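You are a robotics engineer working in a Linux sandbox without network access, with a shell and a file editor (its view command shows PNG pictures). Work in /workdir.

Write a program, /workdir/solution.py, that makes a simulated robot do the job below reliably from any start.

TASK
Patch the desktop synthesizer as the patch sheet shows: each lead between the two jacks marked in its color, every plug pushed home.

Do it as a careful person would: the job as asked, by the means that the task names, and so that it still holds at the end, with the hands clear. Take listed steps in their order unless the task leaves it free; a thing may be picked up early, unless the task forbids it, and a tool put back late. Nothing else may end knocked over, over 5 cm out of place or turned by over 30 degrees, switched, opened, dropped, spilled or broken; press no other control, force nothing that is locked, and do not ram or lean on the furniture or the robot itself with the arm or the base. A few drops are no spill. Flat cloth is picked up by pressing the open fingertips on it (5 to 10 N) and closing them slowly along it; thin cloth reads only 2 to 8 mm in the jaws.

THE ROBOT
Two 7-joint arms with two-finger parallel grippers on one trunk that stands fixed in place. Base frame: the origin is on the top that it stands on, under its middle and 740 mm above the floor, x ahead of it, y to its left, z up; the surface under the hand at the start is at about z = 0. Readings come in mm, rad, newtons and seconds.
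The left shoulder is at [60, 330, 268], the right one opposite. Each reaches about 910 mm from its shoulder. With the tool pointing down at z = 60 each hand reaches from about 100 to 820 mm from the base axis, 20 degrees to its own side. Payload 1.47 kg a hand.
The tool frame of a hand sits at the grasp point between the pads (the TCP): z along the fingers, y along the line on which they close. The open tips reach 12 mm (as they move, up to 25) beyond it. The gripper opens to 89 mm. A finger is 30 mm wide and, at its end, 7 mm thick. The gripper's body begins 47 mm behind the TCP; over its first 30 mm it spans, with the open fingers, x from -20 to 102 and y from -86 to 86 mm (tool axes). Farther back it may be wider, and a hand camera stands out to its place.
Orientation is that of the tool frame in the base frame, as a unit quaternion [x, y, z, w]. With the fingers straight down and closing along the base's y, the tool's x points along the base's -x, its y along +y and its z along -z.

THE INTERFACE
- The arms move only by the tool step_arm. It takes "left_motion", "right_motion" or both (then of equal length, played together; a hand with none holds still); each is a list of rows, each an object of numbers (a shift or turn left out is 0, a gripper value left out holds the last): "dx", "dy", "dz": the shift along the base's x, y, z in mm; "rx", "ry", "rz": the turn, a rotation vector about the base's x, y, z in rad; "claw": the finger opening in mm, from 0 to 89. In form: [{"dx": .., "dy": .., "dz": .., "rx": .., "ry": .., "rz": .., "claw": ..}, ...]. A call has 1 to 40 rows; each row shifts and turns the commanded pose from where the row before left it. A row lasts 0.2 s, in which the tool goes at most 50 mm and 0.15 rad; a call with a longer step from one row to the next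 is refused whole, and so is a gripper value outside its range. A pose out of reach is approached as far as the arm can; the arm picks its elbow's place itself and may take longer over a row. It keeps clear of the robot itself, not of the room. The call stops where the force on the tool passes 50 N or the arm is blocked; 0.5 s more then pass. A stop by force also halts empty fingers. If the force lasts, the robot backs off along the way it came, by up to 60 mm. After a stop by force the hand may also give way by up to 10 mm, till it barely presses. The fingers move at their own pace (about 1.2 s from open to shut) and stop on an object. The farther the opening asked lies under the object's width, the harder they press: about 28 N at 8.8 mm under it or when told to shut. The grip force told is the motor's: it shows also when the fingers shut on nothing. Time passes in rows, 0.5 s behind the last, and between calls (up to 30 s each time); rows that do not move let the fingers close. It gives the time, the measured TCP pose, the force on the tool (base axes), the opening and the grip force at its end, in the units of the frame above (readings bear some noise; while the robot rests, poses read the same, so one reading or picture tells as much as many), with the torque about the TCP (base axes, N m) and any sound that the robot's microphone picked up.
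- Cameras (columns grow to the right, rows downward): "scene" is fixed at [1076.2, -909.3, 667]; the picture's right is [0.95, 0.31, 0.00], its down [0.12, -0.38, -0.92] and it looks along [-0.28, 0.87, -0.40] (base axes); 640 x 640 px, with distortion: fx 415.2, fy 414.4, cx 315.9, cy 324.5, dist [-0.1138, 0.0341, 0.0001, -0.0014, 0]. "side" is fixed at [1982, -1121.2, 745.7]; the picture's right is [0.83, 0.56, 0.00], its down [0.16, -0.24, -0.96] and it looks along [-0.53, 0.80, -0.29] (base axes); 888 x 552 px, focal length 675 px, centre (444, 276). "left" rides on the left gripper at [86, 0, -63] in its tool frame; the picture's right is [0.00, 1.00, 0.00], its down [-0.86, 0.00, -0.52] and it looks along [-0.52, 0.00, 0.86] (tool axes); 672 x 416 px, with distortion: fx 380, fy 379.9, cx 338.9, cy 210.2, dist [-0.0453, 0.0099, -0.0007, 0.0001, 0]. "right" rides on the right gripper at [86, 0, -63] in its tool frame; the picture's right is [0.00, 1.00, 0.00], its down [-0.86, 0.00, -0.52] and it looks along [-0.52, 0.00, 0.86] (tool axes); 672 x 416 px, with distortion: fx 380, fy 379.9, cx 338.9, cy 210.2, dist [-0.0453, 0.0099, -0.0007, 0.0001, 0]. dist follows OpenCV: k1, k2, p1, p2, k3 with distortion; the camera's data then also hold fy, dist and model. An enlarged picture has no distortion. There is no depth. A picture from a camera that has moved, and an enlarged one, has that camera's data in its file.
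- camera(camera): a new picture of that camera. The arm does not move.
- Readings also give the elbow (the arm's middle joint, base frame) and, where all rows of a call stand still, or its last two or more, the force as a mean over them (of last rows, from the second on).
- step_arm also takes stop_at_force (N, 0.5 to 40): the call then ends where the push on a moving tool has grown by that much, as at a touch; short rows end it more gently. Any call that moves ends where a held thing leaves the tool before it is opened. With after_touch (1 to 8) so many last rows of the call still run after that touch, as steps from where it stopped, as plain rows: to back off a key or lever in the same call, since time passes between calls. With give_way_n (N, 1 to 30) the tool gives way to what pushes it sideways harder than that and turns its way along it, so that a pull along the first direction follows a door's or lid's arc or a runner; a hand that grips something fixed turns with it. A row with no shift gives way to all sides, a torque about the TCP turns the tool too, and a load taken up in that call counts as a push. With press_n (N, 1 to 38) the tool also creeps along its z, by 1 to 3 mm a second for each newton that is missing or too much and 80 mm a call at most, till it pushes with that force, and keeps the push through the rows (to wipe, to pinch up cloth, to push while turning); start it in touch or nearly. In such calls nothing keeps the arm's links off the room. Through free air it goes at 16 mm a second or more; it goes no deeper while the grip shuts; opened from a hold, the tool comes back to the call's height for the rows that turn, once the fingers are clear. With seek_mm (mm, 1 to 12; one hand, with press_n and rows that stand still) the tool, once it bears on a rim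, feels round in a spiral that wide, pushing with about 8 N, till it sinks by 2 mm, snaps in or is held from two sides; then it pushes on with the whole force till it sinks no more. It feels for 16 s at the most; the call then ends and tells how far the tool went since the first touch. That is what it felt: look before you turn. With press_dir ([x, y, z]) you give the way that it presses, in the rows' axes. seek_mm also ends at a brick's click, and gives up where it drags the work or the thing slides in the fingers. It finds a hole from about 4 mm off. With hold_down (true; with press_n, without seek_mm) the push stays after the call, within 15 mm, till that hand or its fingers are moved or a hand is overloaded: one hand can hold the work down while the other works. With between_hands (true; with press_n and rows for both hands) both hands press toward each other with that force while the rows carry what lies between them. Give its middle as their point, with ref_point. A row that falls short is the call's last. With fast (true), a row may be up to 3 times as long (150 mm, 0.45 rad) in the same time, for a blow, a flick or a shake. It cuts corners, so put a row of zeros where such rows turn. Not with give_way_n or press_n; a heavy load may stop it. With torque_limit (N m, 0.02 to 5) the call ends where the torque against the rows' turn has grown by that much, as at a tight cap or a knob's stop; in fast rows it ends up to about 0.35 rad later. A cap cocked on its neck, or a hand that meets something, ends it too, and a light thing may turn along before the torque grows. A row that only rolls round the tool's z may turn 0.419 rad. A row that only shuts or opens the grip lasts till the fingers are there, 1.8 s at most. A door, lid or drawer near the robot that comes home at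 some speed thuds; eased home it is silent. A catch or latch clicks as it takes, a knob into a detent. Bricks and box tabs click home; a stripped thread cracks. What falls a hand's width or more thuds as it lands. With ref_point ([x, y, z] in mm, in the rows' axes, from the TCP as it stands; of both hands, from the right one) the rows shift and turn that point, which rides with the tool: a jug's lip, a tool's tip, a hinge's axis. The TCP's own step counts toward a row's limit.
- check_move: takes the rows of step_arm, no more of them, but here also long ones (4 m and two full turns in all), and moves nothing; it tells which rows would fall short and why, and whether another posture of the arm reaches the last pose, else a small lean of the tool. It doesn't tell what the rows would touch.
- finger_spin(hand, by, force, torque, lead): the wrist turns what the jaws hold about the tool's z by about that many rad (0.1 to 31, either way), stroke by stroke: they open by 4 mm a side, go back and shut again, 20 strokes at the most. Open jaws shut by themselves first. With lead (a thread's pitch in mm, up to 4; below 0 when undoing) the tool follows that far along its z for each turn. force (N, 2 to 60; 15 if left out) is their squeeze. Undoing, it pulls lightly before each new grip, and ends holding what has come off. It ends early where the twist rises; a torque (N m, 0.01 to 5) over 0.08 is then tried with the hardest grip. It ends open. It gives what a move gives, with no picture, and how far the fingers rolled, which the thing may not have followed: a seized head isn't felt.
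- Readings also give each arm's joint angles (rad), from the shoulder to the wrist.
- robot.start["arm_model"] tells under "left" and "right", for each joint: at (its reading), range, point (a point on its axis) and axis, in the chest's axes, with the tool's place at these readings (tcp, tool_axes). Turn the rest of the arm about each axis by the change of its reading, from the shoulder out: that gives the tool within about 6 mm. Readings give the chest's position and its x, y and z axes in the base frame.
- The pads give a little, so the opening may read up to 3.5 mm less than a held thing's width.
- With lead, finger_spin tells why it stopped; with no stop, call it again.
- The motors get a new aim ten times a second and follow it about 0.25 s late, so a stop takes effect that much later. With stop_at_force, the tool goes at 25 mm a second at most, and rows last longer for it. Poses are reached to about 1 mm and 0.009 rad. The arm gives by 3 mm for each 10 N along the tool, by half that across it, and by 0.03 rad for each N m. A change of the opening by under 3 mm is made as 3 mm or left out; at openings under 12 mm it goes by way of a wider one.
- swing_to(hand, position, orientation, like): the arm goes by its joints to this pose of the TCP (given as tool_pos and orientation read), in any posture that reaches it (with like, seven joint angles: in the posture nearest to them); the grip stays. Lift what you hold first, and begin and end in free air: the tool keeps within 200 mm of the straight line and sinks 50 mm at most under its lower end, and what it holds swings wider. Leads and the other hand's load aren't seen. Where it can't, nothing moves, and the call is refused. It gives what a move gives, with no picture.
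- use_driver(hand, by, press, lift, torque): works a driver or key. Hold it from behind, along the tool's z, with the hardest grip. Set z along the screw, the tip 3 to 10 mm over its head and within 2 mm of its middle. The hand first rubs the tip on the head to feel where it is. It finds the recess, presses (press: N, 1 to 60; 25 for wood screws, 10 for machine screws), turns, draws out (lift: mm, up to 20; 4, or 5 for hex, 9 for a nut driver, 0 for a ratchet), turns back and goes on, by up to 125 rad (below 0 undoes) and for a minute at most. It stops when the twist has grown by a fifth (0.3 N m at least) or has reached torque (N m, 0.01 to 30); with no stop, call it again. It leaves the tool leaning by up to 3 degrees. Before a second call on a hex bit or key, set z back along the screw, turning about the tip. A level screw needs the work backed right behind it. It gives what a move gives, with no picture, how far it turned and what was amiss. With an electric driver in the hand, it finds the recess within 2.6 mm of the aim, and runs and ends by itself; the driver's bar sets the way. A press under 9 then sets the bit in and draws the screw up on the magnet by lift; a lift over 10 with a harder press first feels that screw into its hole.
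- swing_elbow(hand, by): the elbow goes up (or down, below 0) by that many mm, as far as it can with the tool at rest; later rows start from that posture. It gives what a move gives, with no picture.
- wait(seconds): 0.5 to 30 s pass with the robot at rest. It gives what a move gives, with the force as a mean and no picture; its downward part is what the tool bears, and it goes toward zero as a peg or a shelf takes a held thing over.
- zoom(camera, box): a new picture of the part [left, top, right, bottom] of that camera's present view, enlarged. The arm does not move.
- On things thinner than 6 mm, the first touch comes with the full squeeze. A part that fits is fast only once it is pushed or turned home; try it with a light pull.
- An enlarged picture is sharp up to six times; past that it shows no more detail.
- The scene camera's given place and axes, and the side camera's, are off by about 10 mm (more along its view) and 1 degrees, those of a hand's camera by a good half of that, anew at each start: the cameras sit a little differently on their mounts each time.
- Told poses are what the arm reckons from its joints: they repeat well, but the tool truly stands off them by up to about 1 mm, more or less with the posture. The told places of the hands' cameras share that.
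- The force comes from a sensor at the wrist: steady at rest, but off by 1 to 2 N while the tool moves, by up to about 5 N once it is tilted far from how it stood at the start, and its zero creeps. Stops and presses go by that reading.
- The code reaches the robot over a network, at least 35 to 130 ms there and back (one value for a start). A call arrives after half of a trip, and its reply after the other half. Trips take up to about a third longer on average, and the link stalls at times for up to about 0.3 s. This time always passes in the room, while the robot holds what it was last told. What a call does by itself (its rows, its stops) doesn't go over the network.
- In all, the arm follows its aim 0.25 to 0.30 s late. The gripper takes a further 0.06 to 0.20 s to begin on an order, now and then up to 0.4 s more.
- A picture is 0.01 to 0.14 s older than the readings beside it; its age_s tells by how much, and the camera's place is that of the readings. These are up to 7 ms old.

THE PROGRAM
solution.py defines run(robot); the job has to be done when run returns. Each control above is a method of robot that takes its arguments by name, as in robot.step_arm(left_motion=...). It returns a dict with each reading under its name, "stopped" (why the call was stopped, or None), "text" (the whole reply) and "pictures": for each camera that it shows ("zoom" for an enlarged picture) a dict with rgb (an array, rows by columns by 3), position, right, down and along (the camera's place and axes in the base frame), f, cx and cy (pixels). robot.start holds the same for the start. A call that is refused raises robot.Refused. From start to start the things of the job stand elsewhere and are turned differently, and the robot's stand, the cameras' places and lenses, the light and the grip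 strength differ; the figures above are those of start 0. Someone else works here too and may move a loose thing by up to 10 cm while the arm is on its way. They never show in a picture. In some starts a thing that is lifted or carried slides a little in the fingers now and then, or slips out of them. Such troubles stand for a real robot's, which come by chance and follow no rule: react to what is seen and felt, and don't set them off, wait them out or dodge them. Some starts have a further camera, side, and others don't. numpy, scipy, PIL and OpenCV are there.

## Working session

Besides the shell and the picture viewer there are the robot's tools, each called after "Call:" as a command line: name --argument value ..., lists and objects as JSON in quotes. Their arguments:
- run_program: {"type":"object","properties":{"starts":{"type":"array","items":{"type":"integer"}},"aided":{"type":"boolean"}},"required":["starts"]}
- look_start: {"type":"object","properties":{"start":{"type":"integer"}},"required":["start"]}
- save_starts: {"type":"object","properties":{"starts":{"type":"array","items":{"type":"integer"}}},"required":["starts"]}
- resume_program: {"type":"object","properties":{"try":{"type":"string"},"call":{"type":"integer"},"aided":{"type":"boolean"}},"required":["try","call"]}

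Start 0 reads:
time_s: 0.0
left_tool_pos: [377.8, 104.9, 352.6]
left_orientation: [-0.001, 1.0, 0.0, 0.0]
left_wrist_force: [0.0, -0.1, 0.0]
left_ft_torque: [0.01, 0.0, 0.0]
left_grip_width: 88.8
left_grip_force: 0.1
left_joint angles: [0.864, -0.305, -0.206, 1.99, -0.063, 1.454, -2.466]
left_elbow: [43.1, 367.0, 562.9]
right_tool_pos: [344.6, -187.4, 348.4]
right_orientation: [-0.001, 1.0, 0.0, 0.0]
right_wrist_force: [0.3, 0.1, 0.0]
right_ft_torque: [-0.01, 0.04, 0.0]
right_grip_width: 88.8
right_grip_force: 0.0
right_joint angles: [1.073, -0.611, -0.428, 2.185, -0.241, 1.525, -2.416]
right_elbow: [17.9, -454.0, 534.9]
chest position: [-0.0, -0.0, 268.1]
chest axes: [[1.0, 0.0, 0.0], [0.0, 1.0, 0.0], [0.0, 0.0, 1.0]]
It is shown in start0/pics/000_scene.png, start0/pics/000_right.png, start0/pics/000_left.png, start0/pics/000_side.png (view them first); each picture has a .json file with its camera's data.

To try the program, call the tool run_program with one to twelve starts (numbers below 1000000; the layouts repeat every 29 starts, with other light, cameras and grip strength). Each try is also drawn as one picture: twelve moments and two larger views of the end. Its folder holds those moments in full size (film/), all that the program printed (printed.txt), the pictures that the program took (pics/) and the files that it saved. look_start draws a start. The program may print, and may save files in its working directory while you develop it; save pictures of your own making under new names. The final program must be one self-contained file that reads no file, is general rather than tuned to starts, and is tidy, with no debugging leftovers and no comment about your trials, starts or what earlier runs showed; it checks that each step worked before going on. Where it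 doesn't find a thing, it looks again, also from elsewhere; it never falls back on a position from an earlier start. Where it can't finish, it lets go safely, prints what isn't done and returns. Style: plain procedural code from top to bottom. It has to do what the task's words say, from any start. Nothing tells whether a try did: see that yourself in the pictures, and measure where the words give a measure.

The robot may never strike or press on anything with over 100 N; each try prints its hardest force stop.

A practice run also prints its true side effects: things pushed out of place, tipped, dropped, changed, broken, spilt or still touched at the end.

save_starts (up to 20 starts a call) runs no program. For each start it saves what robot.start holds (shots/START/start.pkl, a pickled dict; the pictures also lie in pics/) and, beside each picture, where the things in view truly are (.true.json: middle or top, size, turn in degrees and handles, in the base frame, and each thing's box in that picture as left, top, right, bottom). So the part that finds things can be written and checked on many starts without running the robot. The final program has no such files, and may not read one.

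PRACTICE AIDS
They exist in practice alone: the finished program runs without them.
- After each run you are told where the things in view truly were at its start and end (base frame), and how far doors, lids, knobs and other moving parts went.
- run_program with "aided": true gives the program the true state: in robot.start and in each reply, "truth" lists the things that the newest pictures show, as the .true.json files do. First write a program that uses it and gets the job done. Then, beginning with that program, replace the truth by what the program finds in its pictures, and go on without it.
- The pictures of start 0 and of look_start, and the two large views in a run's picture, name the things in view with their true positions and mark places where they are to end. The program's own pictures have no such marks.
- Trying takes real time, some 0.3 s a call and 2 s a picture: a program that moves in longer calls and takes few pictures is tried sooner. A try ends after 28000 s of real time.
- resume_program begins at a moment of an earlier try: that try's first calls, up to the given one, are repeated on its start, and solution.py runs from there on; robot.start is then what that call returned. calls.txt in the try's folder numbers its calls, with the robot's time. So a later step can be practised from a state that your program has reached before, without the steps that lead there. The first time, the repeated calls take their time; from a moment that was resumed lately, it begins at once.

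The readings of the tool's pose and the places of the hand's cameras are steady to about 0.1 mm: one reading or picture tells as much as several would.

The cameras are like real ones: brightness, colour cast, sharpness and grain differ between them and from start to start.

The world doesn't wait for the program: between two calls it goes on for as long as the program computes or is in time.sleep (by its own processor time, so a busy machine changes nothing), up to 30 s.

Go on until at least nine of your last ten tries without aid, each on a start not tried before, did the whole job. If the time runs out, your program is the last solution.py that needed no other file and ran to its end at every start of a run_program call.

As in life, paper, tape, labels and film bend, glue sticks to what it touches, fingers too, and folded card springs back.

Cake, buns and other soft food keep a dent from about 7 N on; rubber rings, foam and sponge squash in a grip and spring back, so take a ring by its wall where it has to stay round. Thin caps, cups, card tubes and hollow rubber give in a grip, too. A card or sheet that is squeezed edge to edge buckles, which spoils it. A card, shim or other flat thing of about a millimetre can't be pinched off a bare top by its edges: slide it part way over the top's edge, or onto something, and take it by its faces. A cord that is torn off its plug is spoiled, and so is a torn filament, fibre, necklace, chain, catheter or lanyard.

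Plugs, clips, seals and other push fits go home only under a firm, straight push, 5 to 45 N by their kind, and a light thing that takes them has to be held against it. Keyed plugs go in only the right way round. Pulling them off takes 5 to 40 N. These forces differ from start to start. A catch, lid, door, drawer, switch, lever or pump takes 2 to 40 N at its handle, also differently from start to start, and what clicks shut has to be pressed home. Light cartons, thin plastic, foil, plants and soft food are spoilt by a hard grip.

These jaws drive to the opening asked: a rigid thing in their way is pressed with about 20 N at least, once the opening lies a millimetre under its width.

```bash
cd /workdir && ls -laR . | head -50 && for f in start0/pics/*.json; do echo $f; cat $f; echo; done; nproc; free -g; python3 -c "import cv2, scipy, numpy; print(cv2.__version__, scipy.__version__, numpy.__version__)"
```

```text
.:
total 16
drwxr-xr-x  4 agent agent 4096 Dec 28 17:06 .
drwxr-xr-x 22 root  root  4096 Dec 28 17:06 ..
drwxr-xr-x  2 agent agent 4096 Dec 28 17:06 pics
drwxr-xr-x  3 agent agent 4096 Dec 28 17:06 start0

./pics:
total 8
drwxr-xr-x 2 agent agent 4096 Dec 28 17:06 .
drwxr-xr-x 4 agent agent 4096 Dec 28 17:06 ..

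./start0:
total 12
drwxr-xr-x 3 agent agent 4096 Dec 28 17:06 .
drwxr-xr-x 4 agent agent 4096 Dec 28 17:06 ..
drwxr-xr-x 2 agent agent 4096 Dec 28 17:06 pics

./start0/pics:
total 2212
drwxr-xr-x 2 agent agent   4096 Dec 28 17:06 .
drwxr-xr-x 3 agent agent   4096 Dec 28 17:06 ..
-rw-r--r-- 1 agent agent    273 Jan  1  1970 000_left.json
-rw-r--r-- 1 agent agent 358336 Jan  1  1970 000_left.png
-rw-r--r-- 1 agent agent    271 Jan  1  1970 000_right.json
-rw-r--r-- 1 agent agent 365171 Jan  1  1970 000_right.png
-rw-r--r-- 1 agent agent    272 Jan  1  1970 000_scene.json
-rw-r--r-- 1 agent agent 665039 Jan  1  1970 000_scene.png
-rw-r--r-- 1 agent agent    197 Jan  1  1970 000_side.json
-rw-r--r-- 1 agent agent 842251 Jan  1  1970 000_side.png
start0/pics/000_left.json
{"position": [291.3, 104.6, 416.3], "right": [0.0005, 1.0, -0.0003], "down": [0.8557, -0.0002, 0.5175], "along": [0.5175, -0.0005, -0.8557], "f": 380.0, "cx": 338.9, "cy": 210.2, "fy": 379.9, "dist": [-0.0453, 0.0099, -0.0007, 0.0001, 0], "model": "radial", "age_s": 0.023}
start0/pics/000_right.json
{"position": [259.0, -187.3, 411.2], "right": [0.0003, 1.0, -0.0008], "down": [0.855, 0.0002, 0.5187], "along": [0.5187, -0.0008, -0.855], "f": 380.0, "cx": 338.9, "cy": 210.2, "fy": 379.9, "dist": [-0.0453, 0.0099, -0.0007, 0.0001, 0], "model": "radial", "age_s": 0.037}
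start0/pics/000_scene.json
{"position": [1076.2, -909.3, 667.0], "right": [0.952, 0.3061, 0.0], "down": [0.1214, -0.3777, -0.918], "along": [-0.281, 0.8739, -0.3967], "f": 415.2, "cx": 315.9, "cy": 324.5, "fy": 414.4, "dist": [-0.1138, 0.0341, 0.0001, -0.0014, 0], "model": "radial", "age_s": 0.024}
start0/pics/000_side.json
{"position": [1982.0, -1121.2, 745.7], "right": [0.8314, 0.5557, 0.0], "down": [0.1615, -0.2417, -0.9568], "along": [-0.5317, 0.7955, -0.2907], "f": 674.6, "cx": 444.0, "cy": 276.0, "age_s": 0.044}
2
               total        used        free      shared  buff/cache   available
Mem:               3           0           3           0           0           3
Swap:              0           0           0
4.12.0 1.16.1 2.3.5
```

View /workdir/start0/pics/000_scene.png

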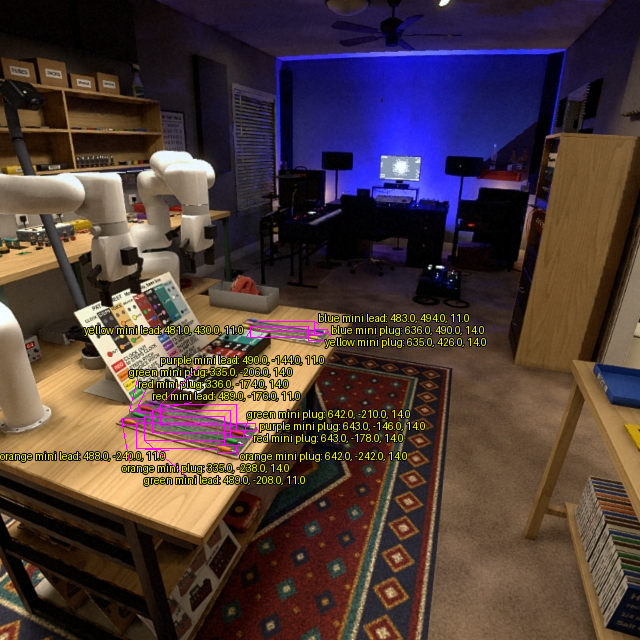

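View /workdir/start0/pics/000_right.png

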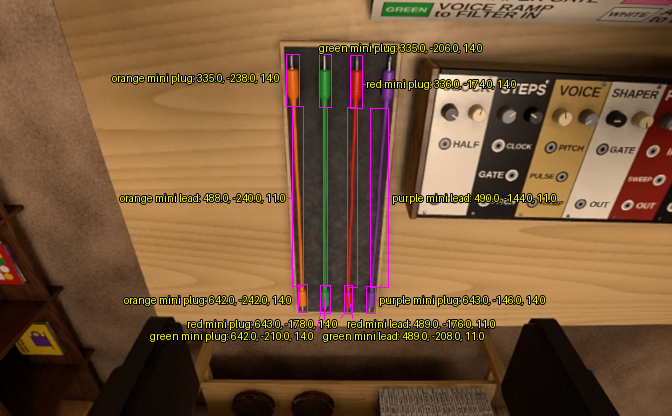

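View /workdir/start0/pics/000_left.png

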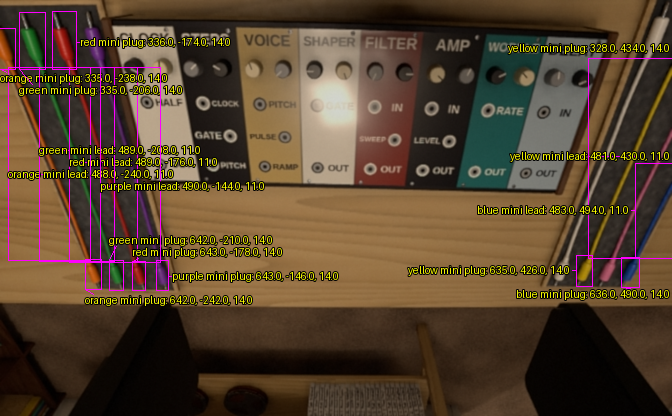

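View /workdir/start0/pics/000_side.png

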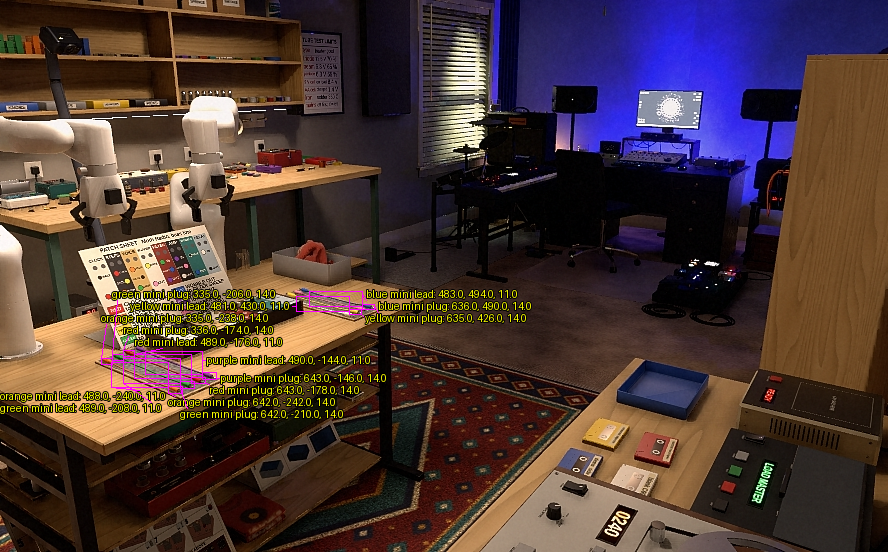

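Call:
save_starts --starts '[0,1,2,3,4,5,6,7,8,9,10,11,12,13,14,15,16,17,18,19]'

```text
shots/0: start.pkl, pics/000_scene.true.json, pics/000_right.true.json, pics/000_left.true.json, pics/000_side.true.json
shots/1: start.pkl, pics/000_scene.true.json, pics/000_right.true.json, pics/000_left.true.json, pics/000_side.true.json
shots/2: start.pkl, pics/000_scene.true.json, pics/000_right.true.json, pics/000_left.true.json, pics/000_side.true.json
shots/3: start.pkl, pics/000_scene.true.json, pics/000_right.true.json, pics/000_left.true.json, pics/000_side.true.json
shots/4: start.pkl, pics/000_scene.true.json, pics/000_right.true.json, pics/000_left.true.json, pics/000_side.true.json
shots/5: start.pkl, pics/000_scene.true.json, pics/000_right.true.json, pics/000_left.true.json, pics/000_side.true.json
shots/6: start.pkl, pics/000_scene.true.json, pics/000_right.true.json, pics/000_left.true.json, pics/000_side.true.json
shots/7: start.pkl, pics/000_scene.true.json, pics/000_right.true.json, pics/000_left.true.json, pics/000_side.true.json
shots/8: start.pkl, pics/000_scene.true.json, pics/000_right.true.json, pics/000_left.true.json, pics/000_side.true.json
shots/9: start.pkl, pics/000_scene.true.json, pics/000_right.true.json, pics/000_left.true.json, pics/000_side.true.json
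shots/10: start.pkl, pics/000_scene.true.json, pics/000_right.true.json, pics/000_left.true.json, pics/000_side.true.json
shots/11: start.pkl, pics/000_scene.true.json, pics/000_right.true.json, pics/000_left.true.json, pics/000_side.true.json
shots/12: start.pkl, pics/000_scene.true.json, pics/000_right.true.json, pics/000_left.true.json, pics/000_side.true.json
shots/13: start.pkl, pics/000_scene.true.json, pics/000_right.true.json, pics/000_left.true.json, pics/000_side.true.json
shots/14: start.pkl, pics/000_scene.true.json, pics/000_right.true.json, pics/000_left.true.json, pics/000_side.true.json
shots/15: start.pkl, pics/000_scene.true.json, pics/000_right.true.json, pics/000_left.true.json, pics/000_side.true.json
shots/16: start.pkl, pics/000_scene.true.json, pics/000_right.true.json, pics/000_left.true.json, pics/000_side.true.json
shots/17: start.pkl, pics/000_scene.true.json, pics/000_right.true.json, pics/000_left.true.json, pics/000_side.true.json
shots/18: start.pkl, pics/000_scene.true.json, pics/000_right.true.json, pics/000_left.true.json, pics/000_side.true.json
shots/19: start.pkl, pics/000_scene.true.json, pics/000_right.true.json, pics/000_left.true.json, pics/000_side.true.json
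```

```bash
cd /workdir && ls -R shots/0 && for f in shots/0/pics/*.true.json; do echo $f; cat $f; echo; done; python3 -c "
import pickle
s=pickle.load(open('shots/0/start.pkl','rb'))
for k,v in s.items():
    if k=='pictures':
        for c,p in v.items(): print(c,{a:(b if a!='rgb' else b.shape) for a,b in p.items()})
    else: print(k,repr(v))
"
```

```text
shots/0:
pics
start.pkl

shots/0/pics:
000_left.json
000_left.png
000_left.true.json
000_right.json
000_right.png
000_right.true.json
000_scene.json
000_scene.png
000_scene.true.json
000_side.json
000_side.png
000_side.true.json
shots/0/pics/000_left.true.json
{"time_s": 0.0, "things": [{"name": "red mini lead", "centre": [489.0, -176.0, 11.0], "corners": [[614.0, -178.0, 14.0], [364.0, -174.0, 14.0], [364.0, -174.0, 14.0], [614.0, -178.0, 14.0]], "top_z": 14.0, "box": [69, 67, 137, 262]}, {"name": "red mini plug", "centre": [643.0, -178.0, 14.0], "size": [11.0, 11.0, 41.0], "yaw": -93.0, "tilt": 90, "foot_top_z": [8.0, 19.0], "box": [132, 261, 145, 290]}, {"name": "red mini plug", "centre": [336.0, -174.0, 14.0], "size": [11.0, 11.0, 41.0], "yaw": 87.0, "tilt": 90, "foot_top_z": [8.0, 19.0], "box": [52, 11, 76, 69]}, {"name": "orange mini lead", "centre": [488.0, -240.0, 11.0], "corners": [[613.0, -242.0, 14.0], [363.0, -238.0, 14.0], [363.0, -238.0, 14.0], [613.0, -242.0, 14.0]], "top_z": 14.0, "box": [8, 67, 90, 260]}, {"name": "orange mini plug", "centre": [642.0, -242.0, 14.0], "size": [11.0, 11.0, 41.0], "yaw": -93.0, "tilt": 90, "foot_top_z": [8.0, 19.0], "box": [85, 259, 101, 289]}, {"name": "orange mini plug", "centre": [335.0, -238.0, 14.0], "size": [11.0, 11.0, 41.0], "yaw": 87.0, "tilt": 90, "foot_top_z": [8.0, 19.0], "box": [-2, 28, 15, 69]}, {"name": "yellow mini lead", "centre": [481.0, 430.0, 11.0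], "corners": [[606.0, 427.0, 14.0], [356.0, 433.0, 14.0], [356.0, 433.0, 14.0], [606.0, 427.0, 14.0]], "top_z": 14.0, "box": [588, 58, 680, 258]}, {"name": "yellow mini plug", "centre": [635.0, 426.0, 14.0], "size": [11.0, 11.0, 41.0], "yaw": -94.0, "tilt": 90, "foot_top_z": [8.0, 19.0], "box": [576, 255, 592, 286]}, {"name": "yellow mini plug", "centre": [328.0, 434.0, 14.0], "size": [11.0, 11.0, 41.0], "yaw": 86.0, "tilt": 90, "foot_top_z": [8.0, 19.0], "box": [673, 37, 680, 60]}, {"name": "green mini lead", "centre": [489.0, -208.0, 11.0], "corners": [[614.0, -210.0, 14.0], [364.0, -206.0, 14.0], [364.0, -206.0, 14.0], [614.0, -210.0, 14.0]], "top_z": 14.0, "box": [39, 67, 114, 261]}, {"name": "green mini plug", "centre": [642.0, -210.0, 14.0], "size": [11.0, 11.0, 41.0], "yaw": -93.0, "tilt": 90, "foot_top_z": [8.0, 19.0], "box": [109, 260, 123, 290]}, {"name": "green mini plug", "centre": [335.0, -206.0, 14.0], "size": [11.0, 11.0, 41.0], "yaw": 87.0, "tilt": 90, "foot_top_z": [8.0, 19.0], "box": [19, 12, 45, 69]}, {"name": "blue mini lead", "centre": [483.0, 494.0, 11.0], "corners": [[608.0, 491.0, 14.0], [358.0, 497.0, 14.0], [358.0, 497.0, 14.0], [608.0, 491.0, 14.0]], "top_z": 14.0, "box": [635, 163, 681, 258]}, {"name": "blue mini plug", "centre": [636.0, 490.0, 14.0], "size": [11.0, 11.0, 41.0], "yaw": -94.0, "tilt": 90, "foot_top_z": [8.0, 19.0], "box": [621, 257, 639, 287]}, {"name": "purple mini lead", "centre": [490.0, -144.0, 11.0], "corners": [[615.0, -146.0, 14.0], [365.0, -142.0, 14.0], [365.0, -142.0, 14.0], [615.0, -146.0, 14.0]], "top_z": 14.0, "box": [100, 67, 160, 262]}, {"name": "purple mini plug", "centre": [643.0, -146.0, 14.0], "size": [11.0, 11.0, 41.0], "yaw": -93.0, "tilt": 90, "foot_top_z": [8.0, 19.0], "box": [156, 260, 168, 290]}]}
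shots/0/pics/000_right.true.json
{"time_s": 0.0, "things": [{"name": "red mini lead", "centre": [489.0, -176.0, 11.0], "corners": [[614.0, -178.0, 14.0], [364.0, -174.0, 14.0], [364.0, -174.0, 14.0], [614.0, -178.0, 14.0]], "top_z": 14.0, "box": [347, 107, 357, 287]}, {"name": "red mini plug", "centre": [643.0, -178.0, 14.0], "size": [11.0, 11.0, 41.0], "yaw": -93.0, "tilt": 90, "foot_top_z": [8.0, 19.0], "box": [344, 285, 352, 313]}, {"name": "red mini plug", "centre": [336.0, -174.0, 14.0], "size": [11.0, 11.0, 41.0], "yaw": 87.0, "tilt": 90, "foot_top_z": [8.0, 19.0], "box": [350, 55, 362, 108]}, {"name": "orange mini lead", "centre": [488.0, -240.0, 11.0], "corners": [[613.0, -242.0, 14.0], [363.0, -238.0, 14.0], [363.0, -238.0, 14.0], [613.0, -242.0, 14.0]], "top_z": 14.0, "box": [292, 106, 303, 286]}, {"name": "orange mini plug", "centre": [642.0, -242.0, 14.0], "size": [11.0, 11.0, 41.0], "yaw": -93.0, "tilt": 90, "foot_top_z": [8.0, 19.0], "box": [298, 284, 307, 312]}, {"name": "orange mini plug", "centre": [335.0, -238.0, 14.0], "size": [11.0, 11.0, 41.0], "yaw": 87.0, "tilt": 90, "foot_top_z": [8.0, 19.0], "box": [286, 54, 299, 106]}, {"name": "yellow mini lead", "centre": [481.0, 430.0, 11.0], "corners": [[606.0, 427.0, 14.0], [356.0, 433.0, 14.0], [356.0, 433.0, 14.0], [606.0, 427.0, 14.0]], "top_z": 14.0}, {"name": "yellow mini plug", "centre": [635.0, 426.0, 14.0], "size": [11.0, 11.0, 41.0], "yaw": -94.0, "tilt": 90, "foot_top_z": [8.0, 19.0]}, {"name": "yellow mini plug", "centre": [328.0, 434.0, 14.0], "size": [11.0, 11.0, 41.0], "yaw": 86.0, "tilt": 90, "foot_top_z": [8.0, 19.0]}, {"name": "green mini lead", "centre": [489.0, -208.0, 11.0], "corners": [[614.0, -210.0, 14.0], [364.0, -206.0, 14.0], [364.0, -206.0, 14.0], [614.0, -210.0, 14.0]], "top_z":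 14.0, "box": [323, 107, 327, 286]}, {"name": "green mini plug", "centre": [642.0, -210.0, 14.0], "size": [11.0, 11.0, 41.0], "yaw": -93.0, "tilt": 90, "foot_top_z": [8.0, 19.0], "box": [320, 285, 330, 313]}, {"name": "green mini plug", "centre": [335.0, -206.0, 14.0], "size": [11.0, 11.0, 41.0], "yaw": 87.0, "tilt": 90, "foot_top_z": [8.0, 19.0], "box": [319, 54, 331, 107]}, {"name": "blue mini lead", "centre": [483.0, 494.0, 11.0], "corners": [[608.0, 491.0, 14.0], [358.0, 497.0, 14.0], [358.0, 497.0, 14.0], [608.0, 491.0, 14.0]], "top_z": 14.0}, {"name": "blue mini plug", "centre": [636.0, 490.0, 14.0], "size": [11.0, 11.0, 41.0], "yaw": -94.0, "tilt": 90, "foot_top_z": [8.0, 19.0]}, {"name": "purple mini lead", "centre": [490.0, -144.0, 11.0], "corners": [[615.0, -146.0, 14.0], [365.0, -142.0, 14.0], [365.0, -142.0, 14.0], [615.0, -146.0, 14.0]], "top_z": 14.0, "box": [370, 108, 388, 287]}, {"name": "purple mini plug", "centre": [643.0, -146.0, 14.0], "size": [11.0, 11.0, 41.0], "yaw": -93.0, "tilt": 90, "foot_top_z": [8.0, 19.0], "box": [366, 286, 375, 313]}]}
shots/0/pics/000_scene.true.json
{"time_s": 0.0, "things": [{"name": "red mini lead", "centre": [489.0, -176.0, 11.0], "corners": [[614.0, -178.0, 14.0], [364.0, -174.0, 14.0], [364.0, -174.0, 14.0], [614.0, -178.0, 14.0]], "top_z": 14.0, "box": [152, 410, 230, 432]}, {"name": "red mini plug", "centre": [643.0, -178.0, 14.0], "size": [11.0, 11.0, 41.0], "yaw": -93.0, "tilt": 90, "foot_top_z": [8.0, 19.0], "box": [230, 430, 249, 437]}, {"name": "red mini plug", "centre": [336.0, -174.0, 14.0], "size": [11.0, 11.0, 41.0], "yaw": 87.0, "tilt": 90, "foot_top_z": [8.0, 19.0], "box": [138, 405, 153, 412]}, {"name": "orange mini lead", "centre": [488.0, -240.0, 11.0], "corners": [[613.0, -242.0, 14.0], [363.0, -238.0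, 14.0], [363.0, -238.0, 14.0], [613.0, -242.0, 14.0]], "top_z": 14.0, "box": [136, 423, 217, 448]}, {"name": "orange mini plug", "centre": [642.0, -242.0, 14.0], "size": [11.0, 11.0, 41.0], "yaw": -93.0, "tilt": 90, "foot_top_z": [8.0, 19.0], "box": [217, 445, 236, 452]}, {"name": "orange mini plug", "centre": [335.0, -238.0, 14.0], "size": [11.0, 11.0, 41.0], "yaw": 87.0, "tilt": 90, "foot_top_z": [8.0, 19.0], "box": [122, 418, 137, 425]}, {"name": "yellow mini lead", "centre": [481.0, 430.0, 11.0], "corners": [[606.0, 427.0, 14.0], [356.0, 433.0, 14.0], [356.0, 433.0, 14.0], [606.0, 427.0, 14.0]], "top_z": 14.0, "box": [250, 326, 308, 337]}, {"name": "yellow mini plug", "centre": [635.0, 426.0, 14.0], "size": [11.0, 11.0, 41.0], "yaw": -94.0, "tilt": 90, "foot_top_z": [8.0, 19.0], "box": [308, 335, 321, 340]}, {"name": "yellow mini plug", "centre": [328.0, 434.0, 14.0], "size": [11.0, 11.0, 41.0], "yaw": 86.0, "tilt": 90, "foot_top_z": [8.0, 19.0]}, {"name": "green mini lead", "centre": [489.0, -208.0, 11.0], "corners": [[614.0, -210.0, 14.0], [364.0, -206.0, 14.0], [364.0, -206.0, 14.0], [614.0, -210.0, 14.0]], "top_z": 14.0, "box": [144, 416, 224, 440]}, {"name": "green mini plug", "centre": [642.0, -210.0, 14.0], "size": [11.0, 11.0, 41.0], "yaw": -93.0, "tilt": 90, "foot_top_z": [8.0, 19.0], "box": [224, 437, 243, 445]}, {"name": "green mini plug", "centre": [335.0, -206.0, 14.0], "size": [11.0, 11.0, 41.0], "yaw": 87.0, "tilt": 90, "foot_top_z": [8.0, 19.0], "box": [129, 411, 145, 418]}, {"name": "blue mini lead", "centre": [483.0, 494.0, 11.0], "corners": [[608.0, 491.0, 14.0], [358.0, 497.0, 14.0], [358.0, 497.0, 14.0], [608.0, 491.0, 14.0]], "top_z": 14.0, "box": [257, 321, 314, 331]}, {"name": "blue mini plug", "centre": [636.0, 490.0, 14.0], "size": [11.0, 11.0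, 41.0], "yaw": -94.0, "tilt": 90, "foot_top_z": [8.0, 19.0], "box": [314, 329, 327, 333]}, {"name": "purple mini lead", "centre": [490.0, -144.0, 11.0], "corners": [[615.0, -146.0, 14.0], [365.0, -142.0, 14.0], [365.0, -142.0, 14.0], [615.0, -146.0, 14.0]], "top_z": 14.0, "box": [160, 404, 236, 425]}, {"name": "purple mini plug", "centre": [643.0, -146.0, 14.0], "size": [11.0, 11.0, 41.0], "yaw": -93.0, "tilt": 90, "foot_top_z": [8.0, 19.0], "box": [236, 423, 255, 430]}]}
shots/0/pics/000_side.true.json
{"time_s": 0.0, "things": [{"name": "red mini lead", "centre": [489.0, -176.0, 11.0], "corners": [[614.0, -178.0, 14.0], [364.0, -174.0, 14.0], [364.0, -174.0, 14.0], [614.0, -178.0, 14.0]], "top_z": 14.0, "box": [134, 354, 191, 378]}, {"name": "red mini plug", "centre": [643.0, -178.0, 14.0], "size": [11.0, 11.0, 41.0], "yaw": -93.0, "tilt": 90, "foot_top_z": [8.0, 19.0], "box": [191, 377, 205, 383]}, {"name": "red mini plug", "centre": [336.0, -174.0, 14.0], "size": [11.0, 11.0, 41.0], "yaw": 87.0, "tilt": 90, "foot_top_z": [8.0, 19.0], "box": [123, 350, 134, 356]}, {"name": "orange mini lead", "centre": [488.0, -240.0, 11.0], "corners": [[613.0, -242.0, 14.0], [363.0, -238.0, 14.0], [363.0, -238.0, 14.0], [613.0, -242.0, 14.0]], "top_z": 14.0, "box": [111, 362, 168, 387]}, {"name": "orange mini plug", "centre": [642.0, -242.0, 14.0], "size": [11.0, 11.0, 41.0], "yaw": -93.0, "tilt": 90, "foot_top_z": [8.0, 19.0], "box": [168, 386, 182, 393]}, {"name": "orange mini plug", "centre": [335.0, -238.0, 14.0], "size": [11.0, 11.0, 41.0], "yaw": 87.0, "tilt": 90, "foot_top_z": [8.0, 19.0], "box": [101, 358, 112, 364]}, {"name": "yellow mini lead", "centre": [481.0, 430.0, 11.0], "corners": [[606.0, 427.0, 14.0], [356.0, 433.0, 14.0], [356.0, 433.0, 14.0], [606.0, 427.0, 14.0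]], "top_z": 14.0, "box": [296, 296, 349, 311]}, {"name": "yellow mini plug", "centre": [635.0, 426.0, 14.0], "size": [11.0, 11.0, 41.0], "yaw": -94.0, "tilt": 90, "foot_top_z": [8.0, 19.0], "box": [349, 309, 361, 314]}, {"name": "yellow mini plug", "centre": [328.0, 434.0, 14.0], "size": [11.0, 11.0, 41.0], "yaw": 86.0, "tilt": 90, "foot_top_z": [8.0, 19.0]}, {"name": "green mini lead", "centre": [489.0, -208.0, 11.0], "corners": [[614.0, -210.0, 14.0], [364.0, -206.0, 14.0], [364.0, -206.0, 14.0], [614.0, -210.0, 14.0]], "top_z": 14.0, "box": [123, 358, 180, 383]}, {"name": "green mini plug", "centre": [642.0, -210.0, 14.0], "size": [11.0, 11.0, 41.0], "yaw": -93.0, "tilt": 90, "foot_top_z": [8.0, 19.0], "box": [180, 381, 194, 388]}, {"name": "green mini plug", "centre": [335.0, -206.0, 14.0], "size": [11.0, 11.0, 41.0], "yaw": 87.0, "tilt": 90, "foot_top_z": [8.0, 19.0], "box": [112, 354, 123, 360]}, {"name": "blue mini lead", "centre": [483.0, 494.0, 11.0], "corners": [[608.0, 491.0, 14.0], [358.0, 497.0, 14.0], [358.0, 497.0, 14.0], [608.0, 491.0, 14.0]], "top_z": 14.0, "box": [309, 291, 362, 306]}, {"name": "blue mini plug", "centre": [636.0, 490.0, 14.0], "size": [11.0, 11.0, 41.0], "yaw": -94.0, "tilt": 90, "foot_top_z": [8.0, 19.0], "box": [362, 304, 374, 309]}, {"name": "purple mini lead", "centre": [490.0, -144.0, 11.0], "corners": [[615.0, -146.0, 14.0], [365.0, -142.0, 14.0], [365.0, -142.0, 14.0], [615.0, -146.0, 14.0]], "top_z": 14.0, "box": [145, 351, 202, 374]}, {"name": "purple mini plug", "centre": [643.0, -146.0, 14.0], "size": [11.0, 11.0, 41.0], "yaw": -93.0, "tilt": 90, "foot_top_z": [8.0, 19.0], "box": [202, 372, 216, 379]}]}
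stopped None
text 'time_s: 0.0\nleft_tool_pos: [377.8, 104.9, 352.6]\nleft_orientation: [-0.001, 1.0, 0.0, 0.0]\nleft_wrist_force: [0.0, -0.1, 0.0]\nleft_ft_torque: [0.01, 0.0, 0.0]\nleft_grip_width: 88.8\nleft_grip_force: 0.1\nleft_joint angles: [0.864, -0.305, -0.206, 1.99, -0.063, 1.454, -2.466]\nleft_elbow: [43.1, 367.0, 562.9]\nright_tool_pos: [344.6, -187.4, 348.4]\nright_orientation: [-0.001, 1.0, 0.0, 0.0]\nright_wrist_force: [0.3, 0.1, 0.0]\nright_ft_torque: [-0.01, 0.04, 0.0]\nright_grip_width: 88.8\nright_grip_force: 0.0\nright_joint angles: [1.073, -0.611, -0.428, 2.185, -0.241, 1.525, -2.416]\nright_elbow: [17.9, -454.0, 534.9]\nchest position: [-0.0, -0.0, 268.1]\nchest axes: [[1.0, 0.0, 0.0], [0.0, 1.0, 0.0], [0.0, 0.0, 1.0]]'
time_s 0.0
left_tool_pos [377.8, 104.9, 352.6]
left_orientation [-0.001, 1.0, 0.0, 0.0]
left_wrist_force [0.0, -0.1, 0.0]
left_ft_torque [0.01, 0.0, 0.0]
left_grip_width 88.8
left_grip_force 0.1
left_joint angles [0.864, -0.305, -0.206, 1.99, -0.063, 1.454, -2.466]
left_elbow [43.1, 367.0, 562.9]
right_tool_pos [344.6, -187.4, 348.4]
right_orientation [-0.001, 1.0, 0.0, 0.0]
right_wrist_force [0.3, 0.1, 0.0]
right_ft_torque [-0.01, 0.04, 0.0]
right_grip_width 88.8
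right_grip_force 0.0
right_joint angles [1.073, -0.611, -0.428, 2.185, -0.241, 1.525, -2.416]
right_elbow [17.9, -454.0, 534.9]
chest position [-0.0, -0.0, 268.1]
chest axes [[1.0, 0.0, 0.0], [0.0, 1.0, 0.0], [0.0, 0.0, 1.0]]
scene {'position': array([1076.2, -909.3,  667. ]), 'right': array([0.952 , 0.3061, 0.    ]), 'down': array([ 0.1214, -0.3777, -0.918 ]), 'along': array([-0.281 ,  0.8739, -0.3967]), 'f': 415.2, 'cx': 315.9, 'cy': 324.5, 'fy': 414.4, 'dist': array([-1.138e-01,  3.410e-02,  1.000e-04, -1.400e-03,  0.000e+00]), 'model': 'radial', 'age_s': 0.024, 'rgb': (640, 640, 3)}
right {'position': array([ 259. , -187.3,  411.2]), 'right': array([ 3.e-04,  1.e+00, -8.e-04]), 'down': array([8.550e-01, 2.000e-04, 5.187e-01]), 'along': array([ 5.187e-01, -8.000e-04, -8.550e-01]), 'f': 380.0, 'cx': 338.9, 'cy': 210.2, 'fy': 379.9, 'dist': array([-0.0453,  0.0099, -0.0007,  0.0001,  0.    ]), 'model': 'radial', 'age_s': 0.037, 'rgb': (416, 672, 3)}
left {'position': array([291.3, 104.6, 416.3]), 'right': array([ 5.e-04,  1.e+00, -3.e-04]), 'down': array([ 8.557e-01, -2.000e-04,  5.175e-01]), 'along': array([ 5.175e-01, -5.000e-04, -8.557e-01]), 'f': 380.0, 'cx': 338.9, 'cy': 210.2, 'fy': 379.9, 'dist': array([-0.0453,  0.0099, -0.0007,  0.0001,  0.    ]), 'model': 'radial', 'age_s': 0.023, 'rgb': (416, 672, 3)}
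side {'position': array([ 1982. , -1121.2,   745.7]), 'right': array([0.8314, 0.5557, 0.    ]), 'down': array([ 0.1615, -0.2417, -0.9568]), 'along': array([-0.5317,  0.7955, -0.2907]), 'f': 674.6, 'cx': 444.0, 'cy': 276.0, 'age_s': 0.044, 'rgb': (552, 888, 3)}
arm_model {'left': {'at': [0.86446, -0.30596, -0.20595, 1.9888, -0.06231, 1.45351, -2.46545], 'range': [[-3.05433, 3.05433], [-2.02458, 2.05949], [-3.05433, 3.05433], [-0.05236, 3.15905], [-3.05433, 3.05433], [-1.65806, 3.10669], [-3.05433, 3.05433]], 'point': [[60.0, 330.0, 0.0], [60.0, 330.0, 0.0], [2.7, 397.1, 279.4], [42.7, 366.8, 294.9], [318.3, 152.3, 331.4], [318.3, 152.3, 331.4], [377.6, 104.9, 234.4]], 'axis': [[0.0, 0.0, -1.0], [0.7607, 0.6491, 0.0], [0.1955, -0.2291, -0.9536], [0.618, 0.7837, -0.0616], [-0.7753, 0.6206, 0.1177], [0.6249, 0.7807, 0.0001], [0.0004, -0.0005, 1.0]], 'slides': [False, False, False, False, False, False, False], 'tcp': [377.6, 105.0, 84.6], 'tool_axes': [[-1.0, -0.001, 0.0004], [-0.001, 1.0, 0.0005], [-0.0004, 0.0005, -1.0]]}, 'right': {'at': [1.07373, -0.61174, -0.42726, 2.1848, -0.24138, 1.52594, -2.41501], 'range': [[-3.05433, 3.05433], [-2.02458, 2.05949], [-3.05433, 3.05433], [-0.05236, 3.15905], [-3.05433, 3.05433], [-1.65806, 3.10669], [-3.05433, 3.05433]], 'point': [[60.0, -330.0, 0.0], [60.0, -330.0, 0.0], [-20.2, -477.9, 239.9], [17.5, -453.9, 267.4], [287.8, -237.8, 327.3], [287.8, -237.8, 327.3], [344.6, -187.3, 230.3]], 'axis': [[0.0, 0.0, 1.0], [-0.879, 0.4768, 0.0], [-0.2738, -0.5047, 0.8187], [-0.6382, 0.7322, 0.238], [0.7459, 0.6646, -0.0446], [-0.6653, 0.7466, -0.0008], [0.0008, -0.0004, -1.0]], 'slides': [False, False, False, False, False, False, False], 'tcp': [344.7, -187.4, 80.5], 'tool_axes': [[-1.0, -0.0012, -0.0008], [-0.0012, 1.0, -0.0004], [0.0008, -0.0004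, -1.0]]}}
```

Call:
save_starts --starts '[20,21,22,23,24,25,26,27,28]'

```text
shots/20: start.pkl, pics/000_scene.true.json, pics/000_right.true.json, pics/000_left.true.json, pics/000_side.true.json
shots/21: start.pkl, pics/000_scene.true.json, pics/000_right.true.json, pics/000_left.true.json, pics/000_side.true.json
shots/22: start.pkl, pics/000_scene.true.json, pics/000_right.true.json, pics/000_left.true.json, pics/000_side.true.json
shots/23: start.pkl, pics/000_scene.true.json, pics/000_right.true.json, pics/000_left.true.json, pics/000_side.true.json
shots/24: start.pkl, pics/000_scene.true.json, pics/000_right.true.json, pics/000_left.true.json, pics/000_side.true.json
shots/25: start.pkl, pics/000_scene.true.json, pics/000_right.true.json, pics/000_left.true.json, pics/000_side.true.json
shots/26: start.pkl, pics/000_scene.true.json, pics/000_right.true.json, pics/000_left.true.json, pics/000_side.true.json
shots/27: start.pkl, pics/000_scene.true.json, pics/000_right.true.json, pics/000_left.true.json, pics/000_side.true.json
shots/28: start.pkl, pics/000_scene.true.json, pics/000_right.true.json, pics/000_left.true.json, pics/000_side.true.json
```

```bash
cd /workdir && mkdir -p tmp && cat > mont.py <<'EOF'
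import sys, pickle, numpy as np, cv2
def load(s): return pickle.load(open(f'shots/{s}/start.pkl','rb'))
def montage(ims, cols):
    h=max(i.shape[0] for i in ims); w=max(i.shape[1] for i in ims)
    rows=(len(ims)+cols-1)//cols
    M=np.zeros((rows*h,cols*w,3),np.uint8)
    for k,i in enumerate(ims):
        M[(k//cols)*h:(k//cols)*h+i.shape[0],(k%cols)*w:(k%cols)*w+i.shape[1]]=i
    return M
if __name__=='__main__':
    a,b=int(sys.argv[1]),int(sys.argv[2])
    ims=[]
    for s in range(a,b):
        S=load(s)
        for c in ['right','left']:
            i=S['pictures'][c]['rgb'][...,::-1].copy()
            cv2.putText(i,f'{s} {c}',(5,400),0,0.8,(255,255,255),2)
            ims.append(i)
        i=S['pictures']['scene']['rgb'][...,::-1]
        ims.append(cv2.resize(i,(416,416),interpolation=cv2.INTER_AREA))
    M=montage(ims,3)[:,:672*2+416]
    cv2.imwrite('tmp/m.png',M)
EOF
python3 mont.py 0 4
```

```text
(no output)
```

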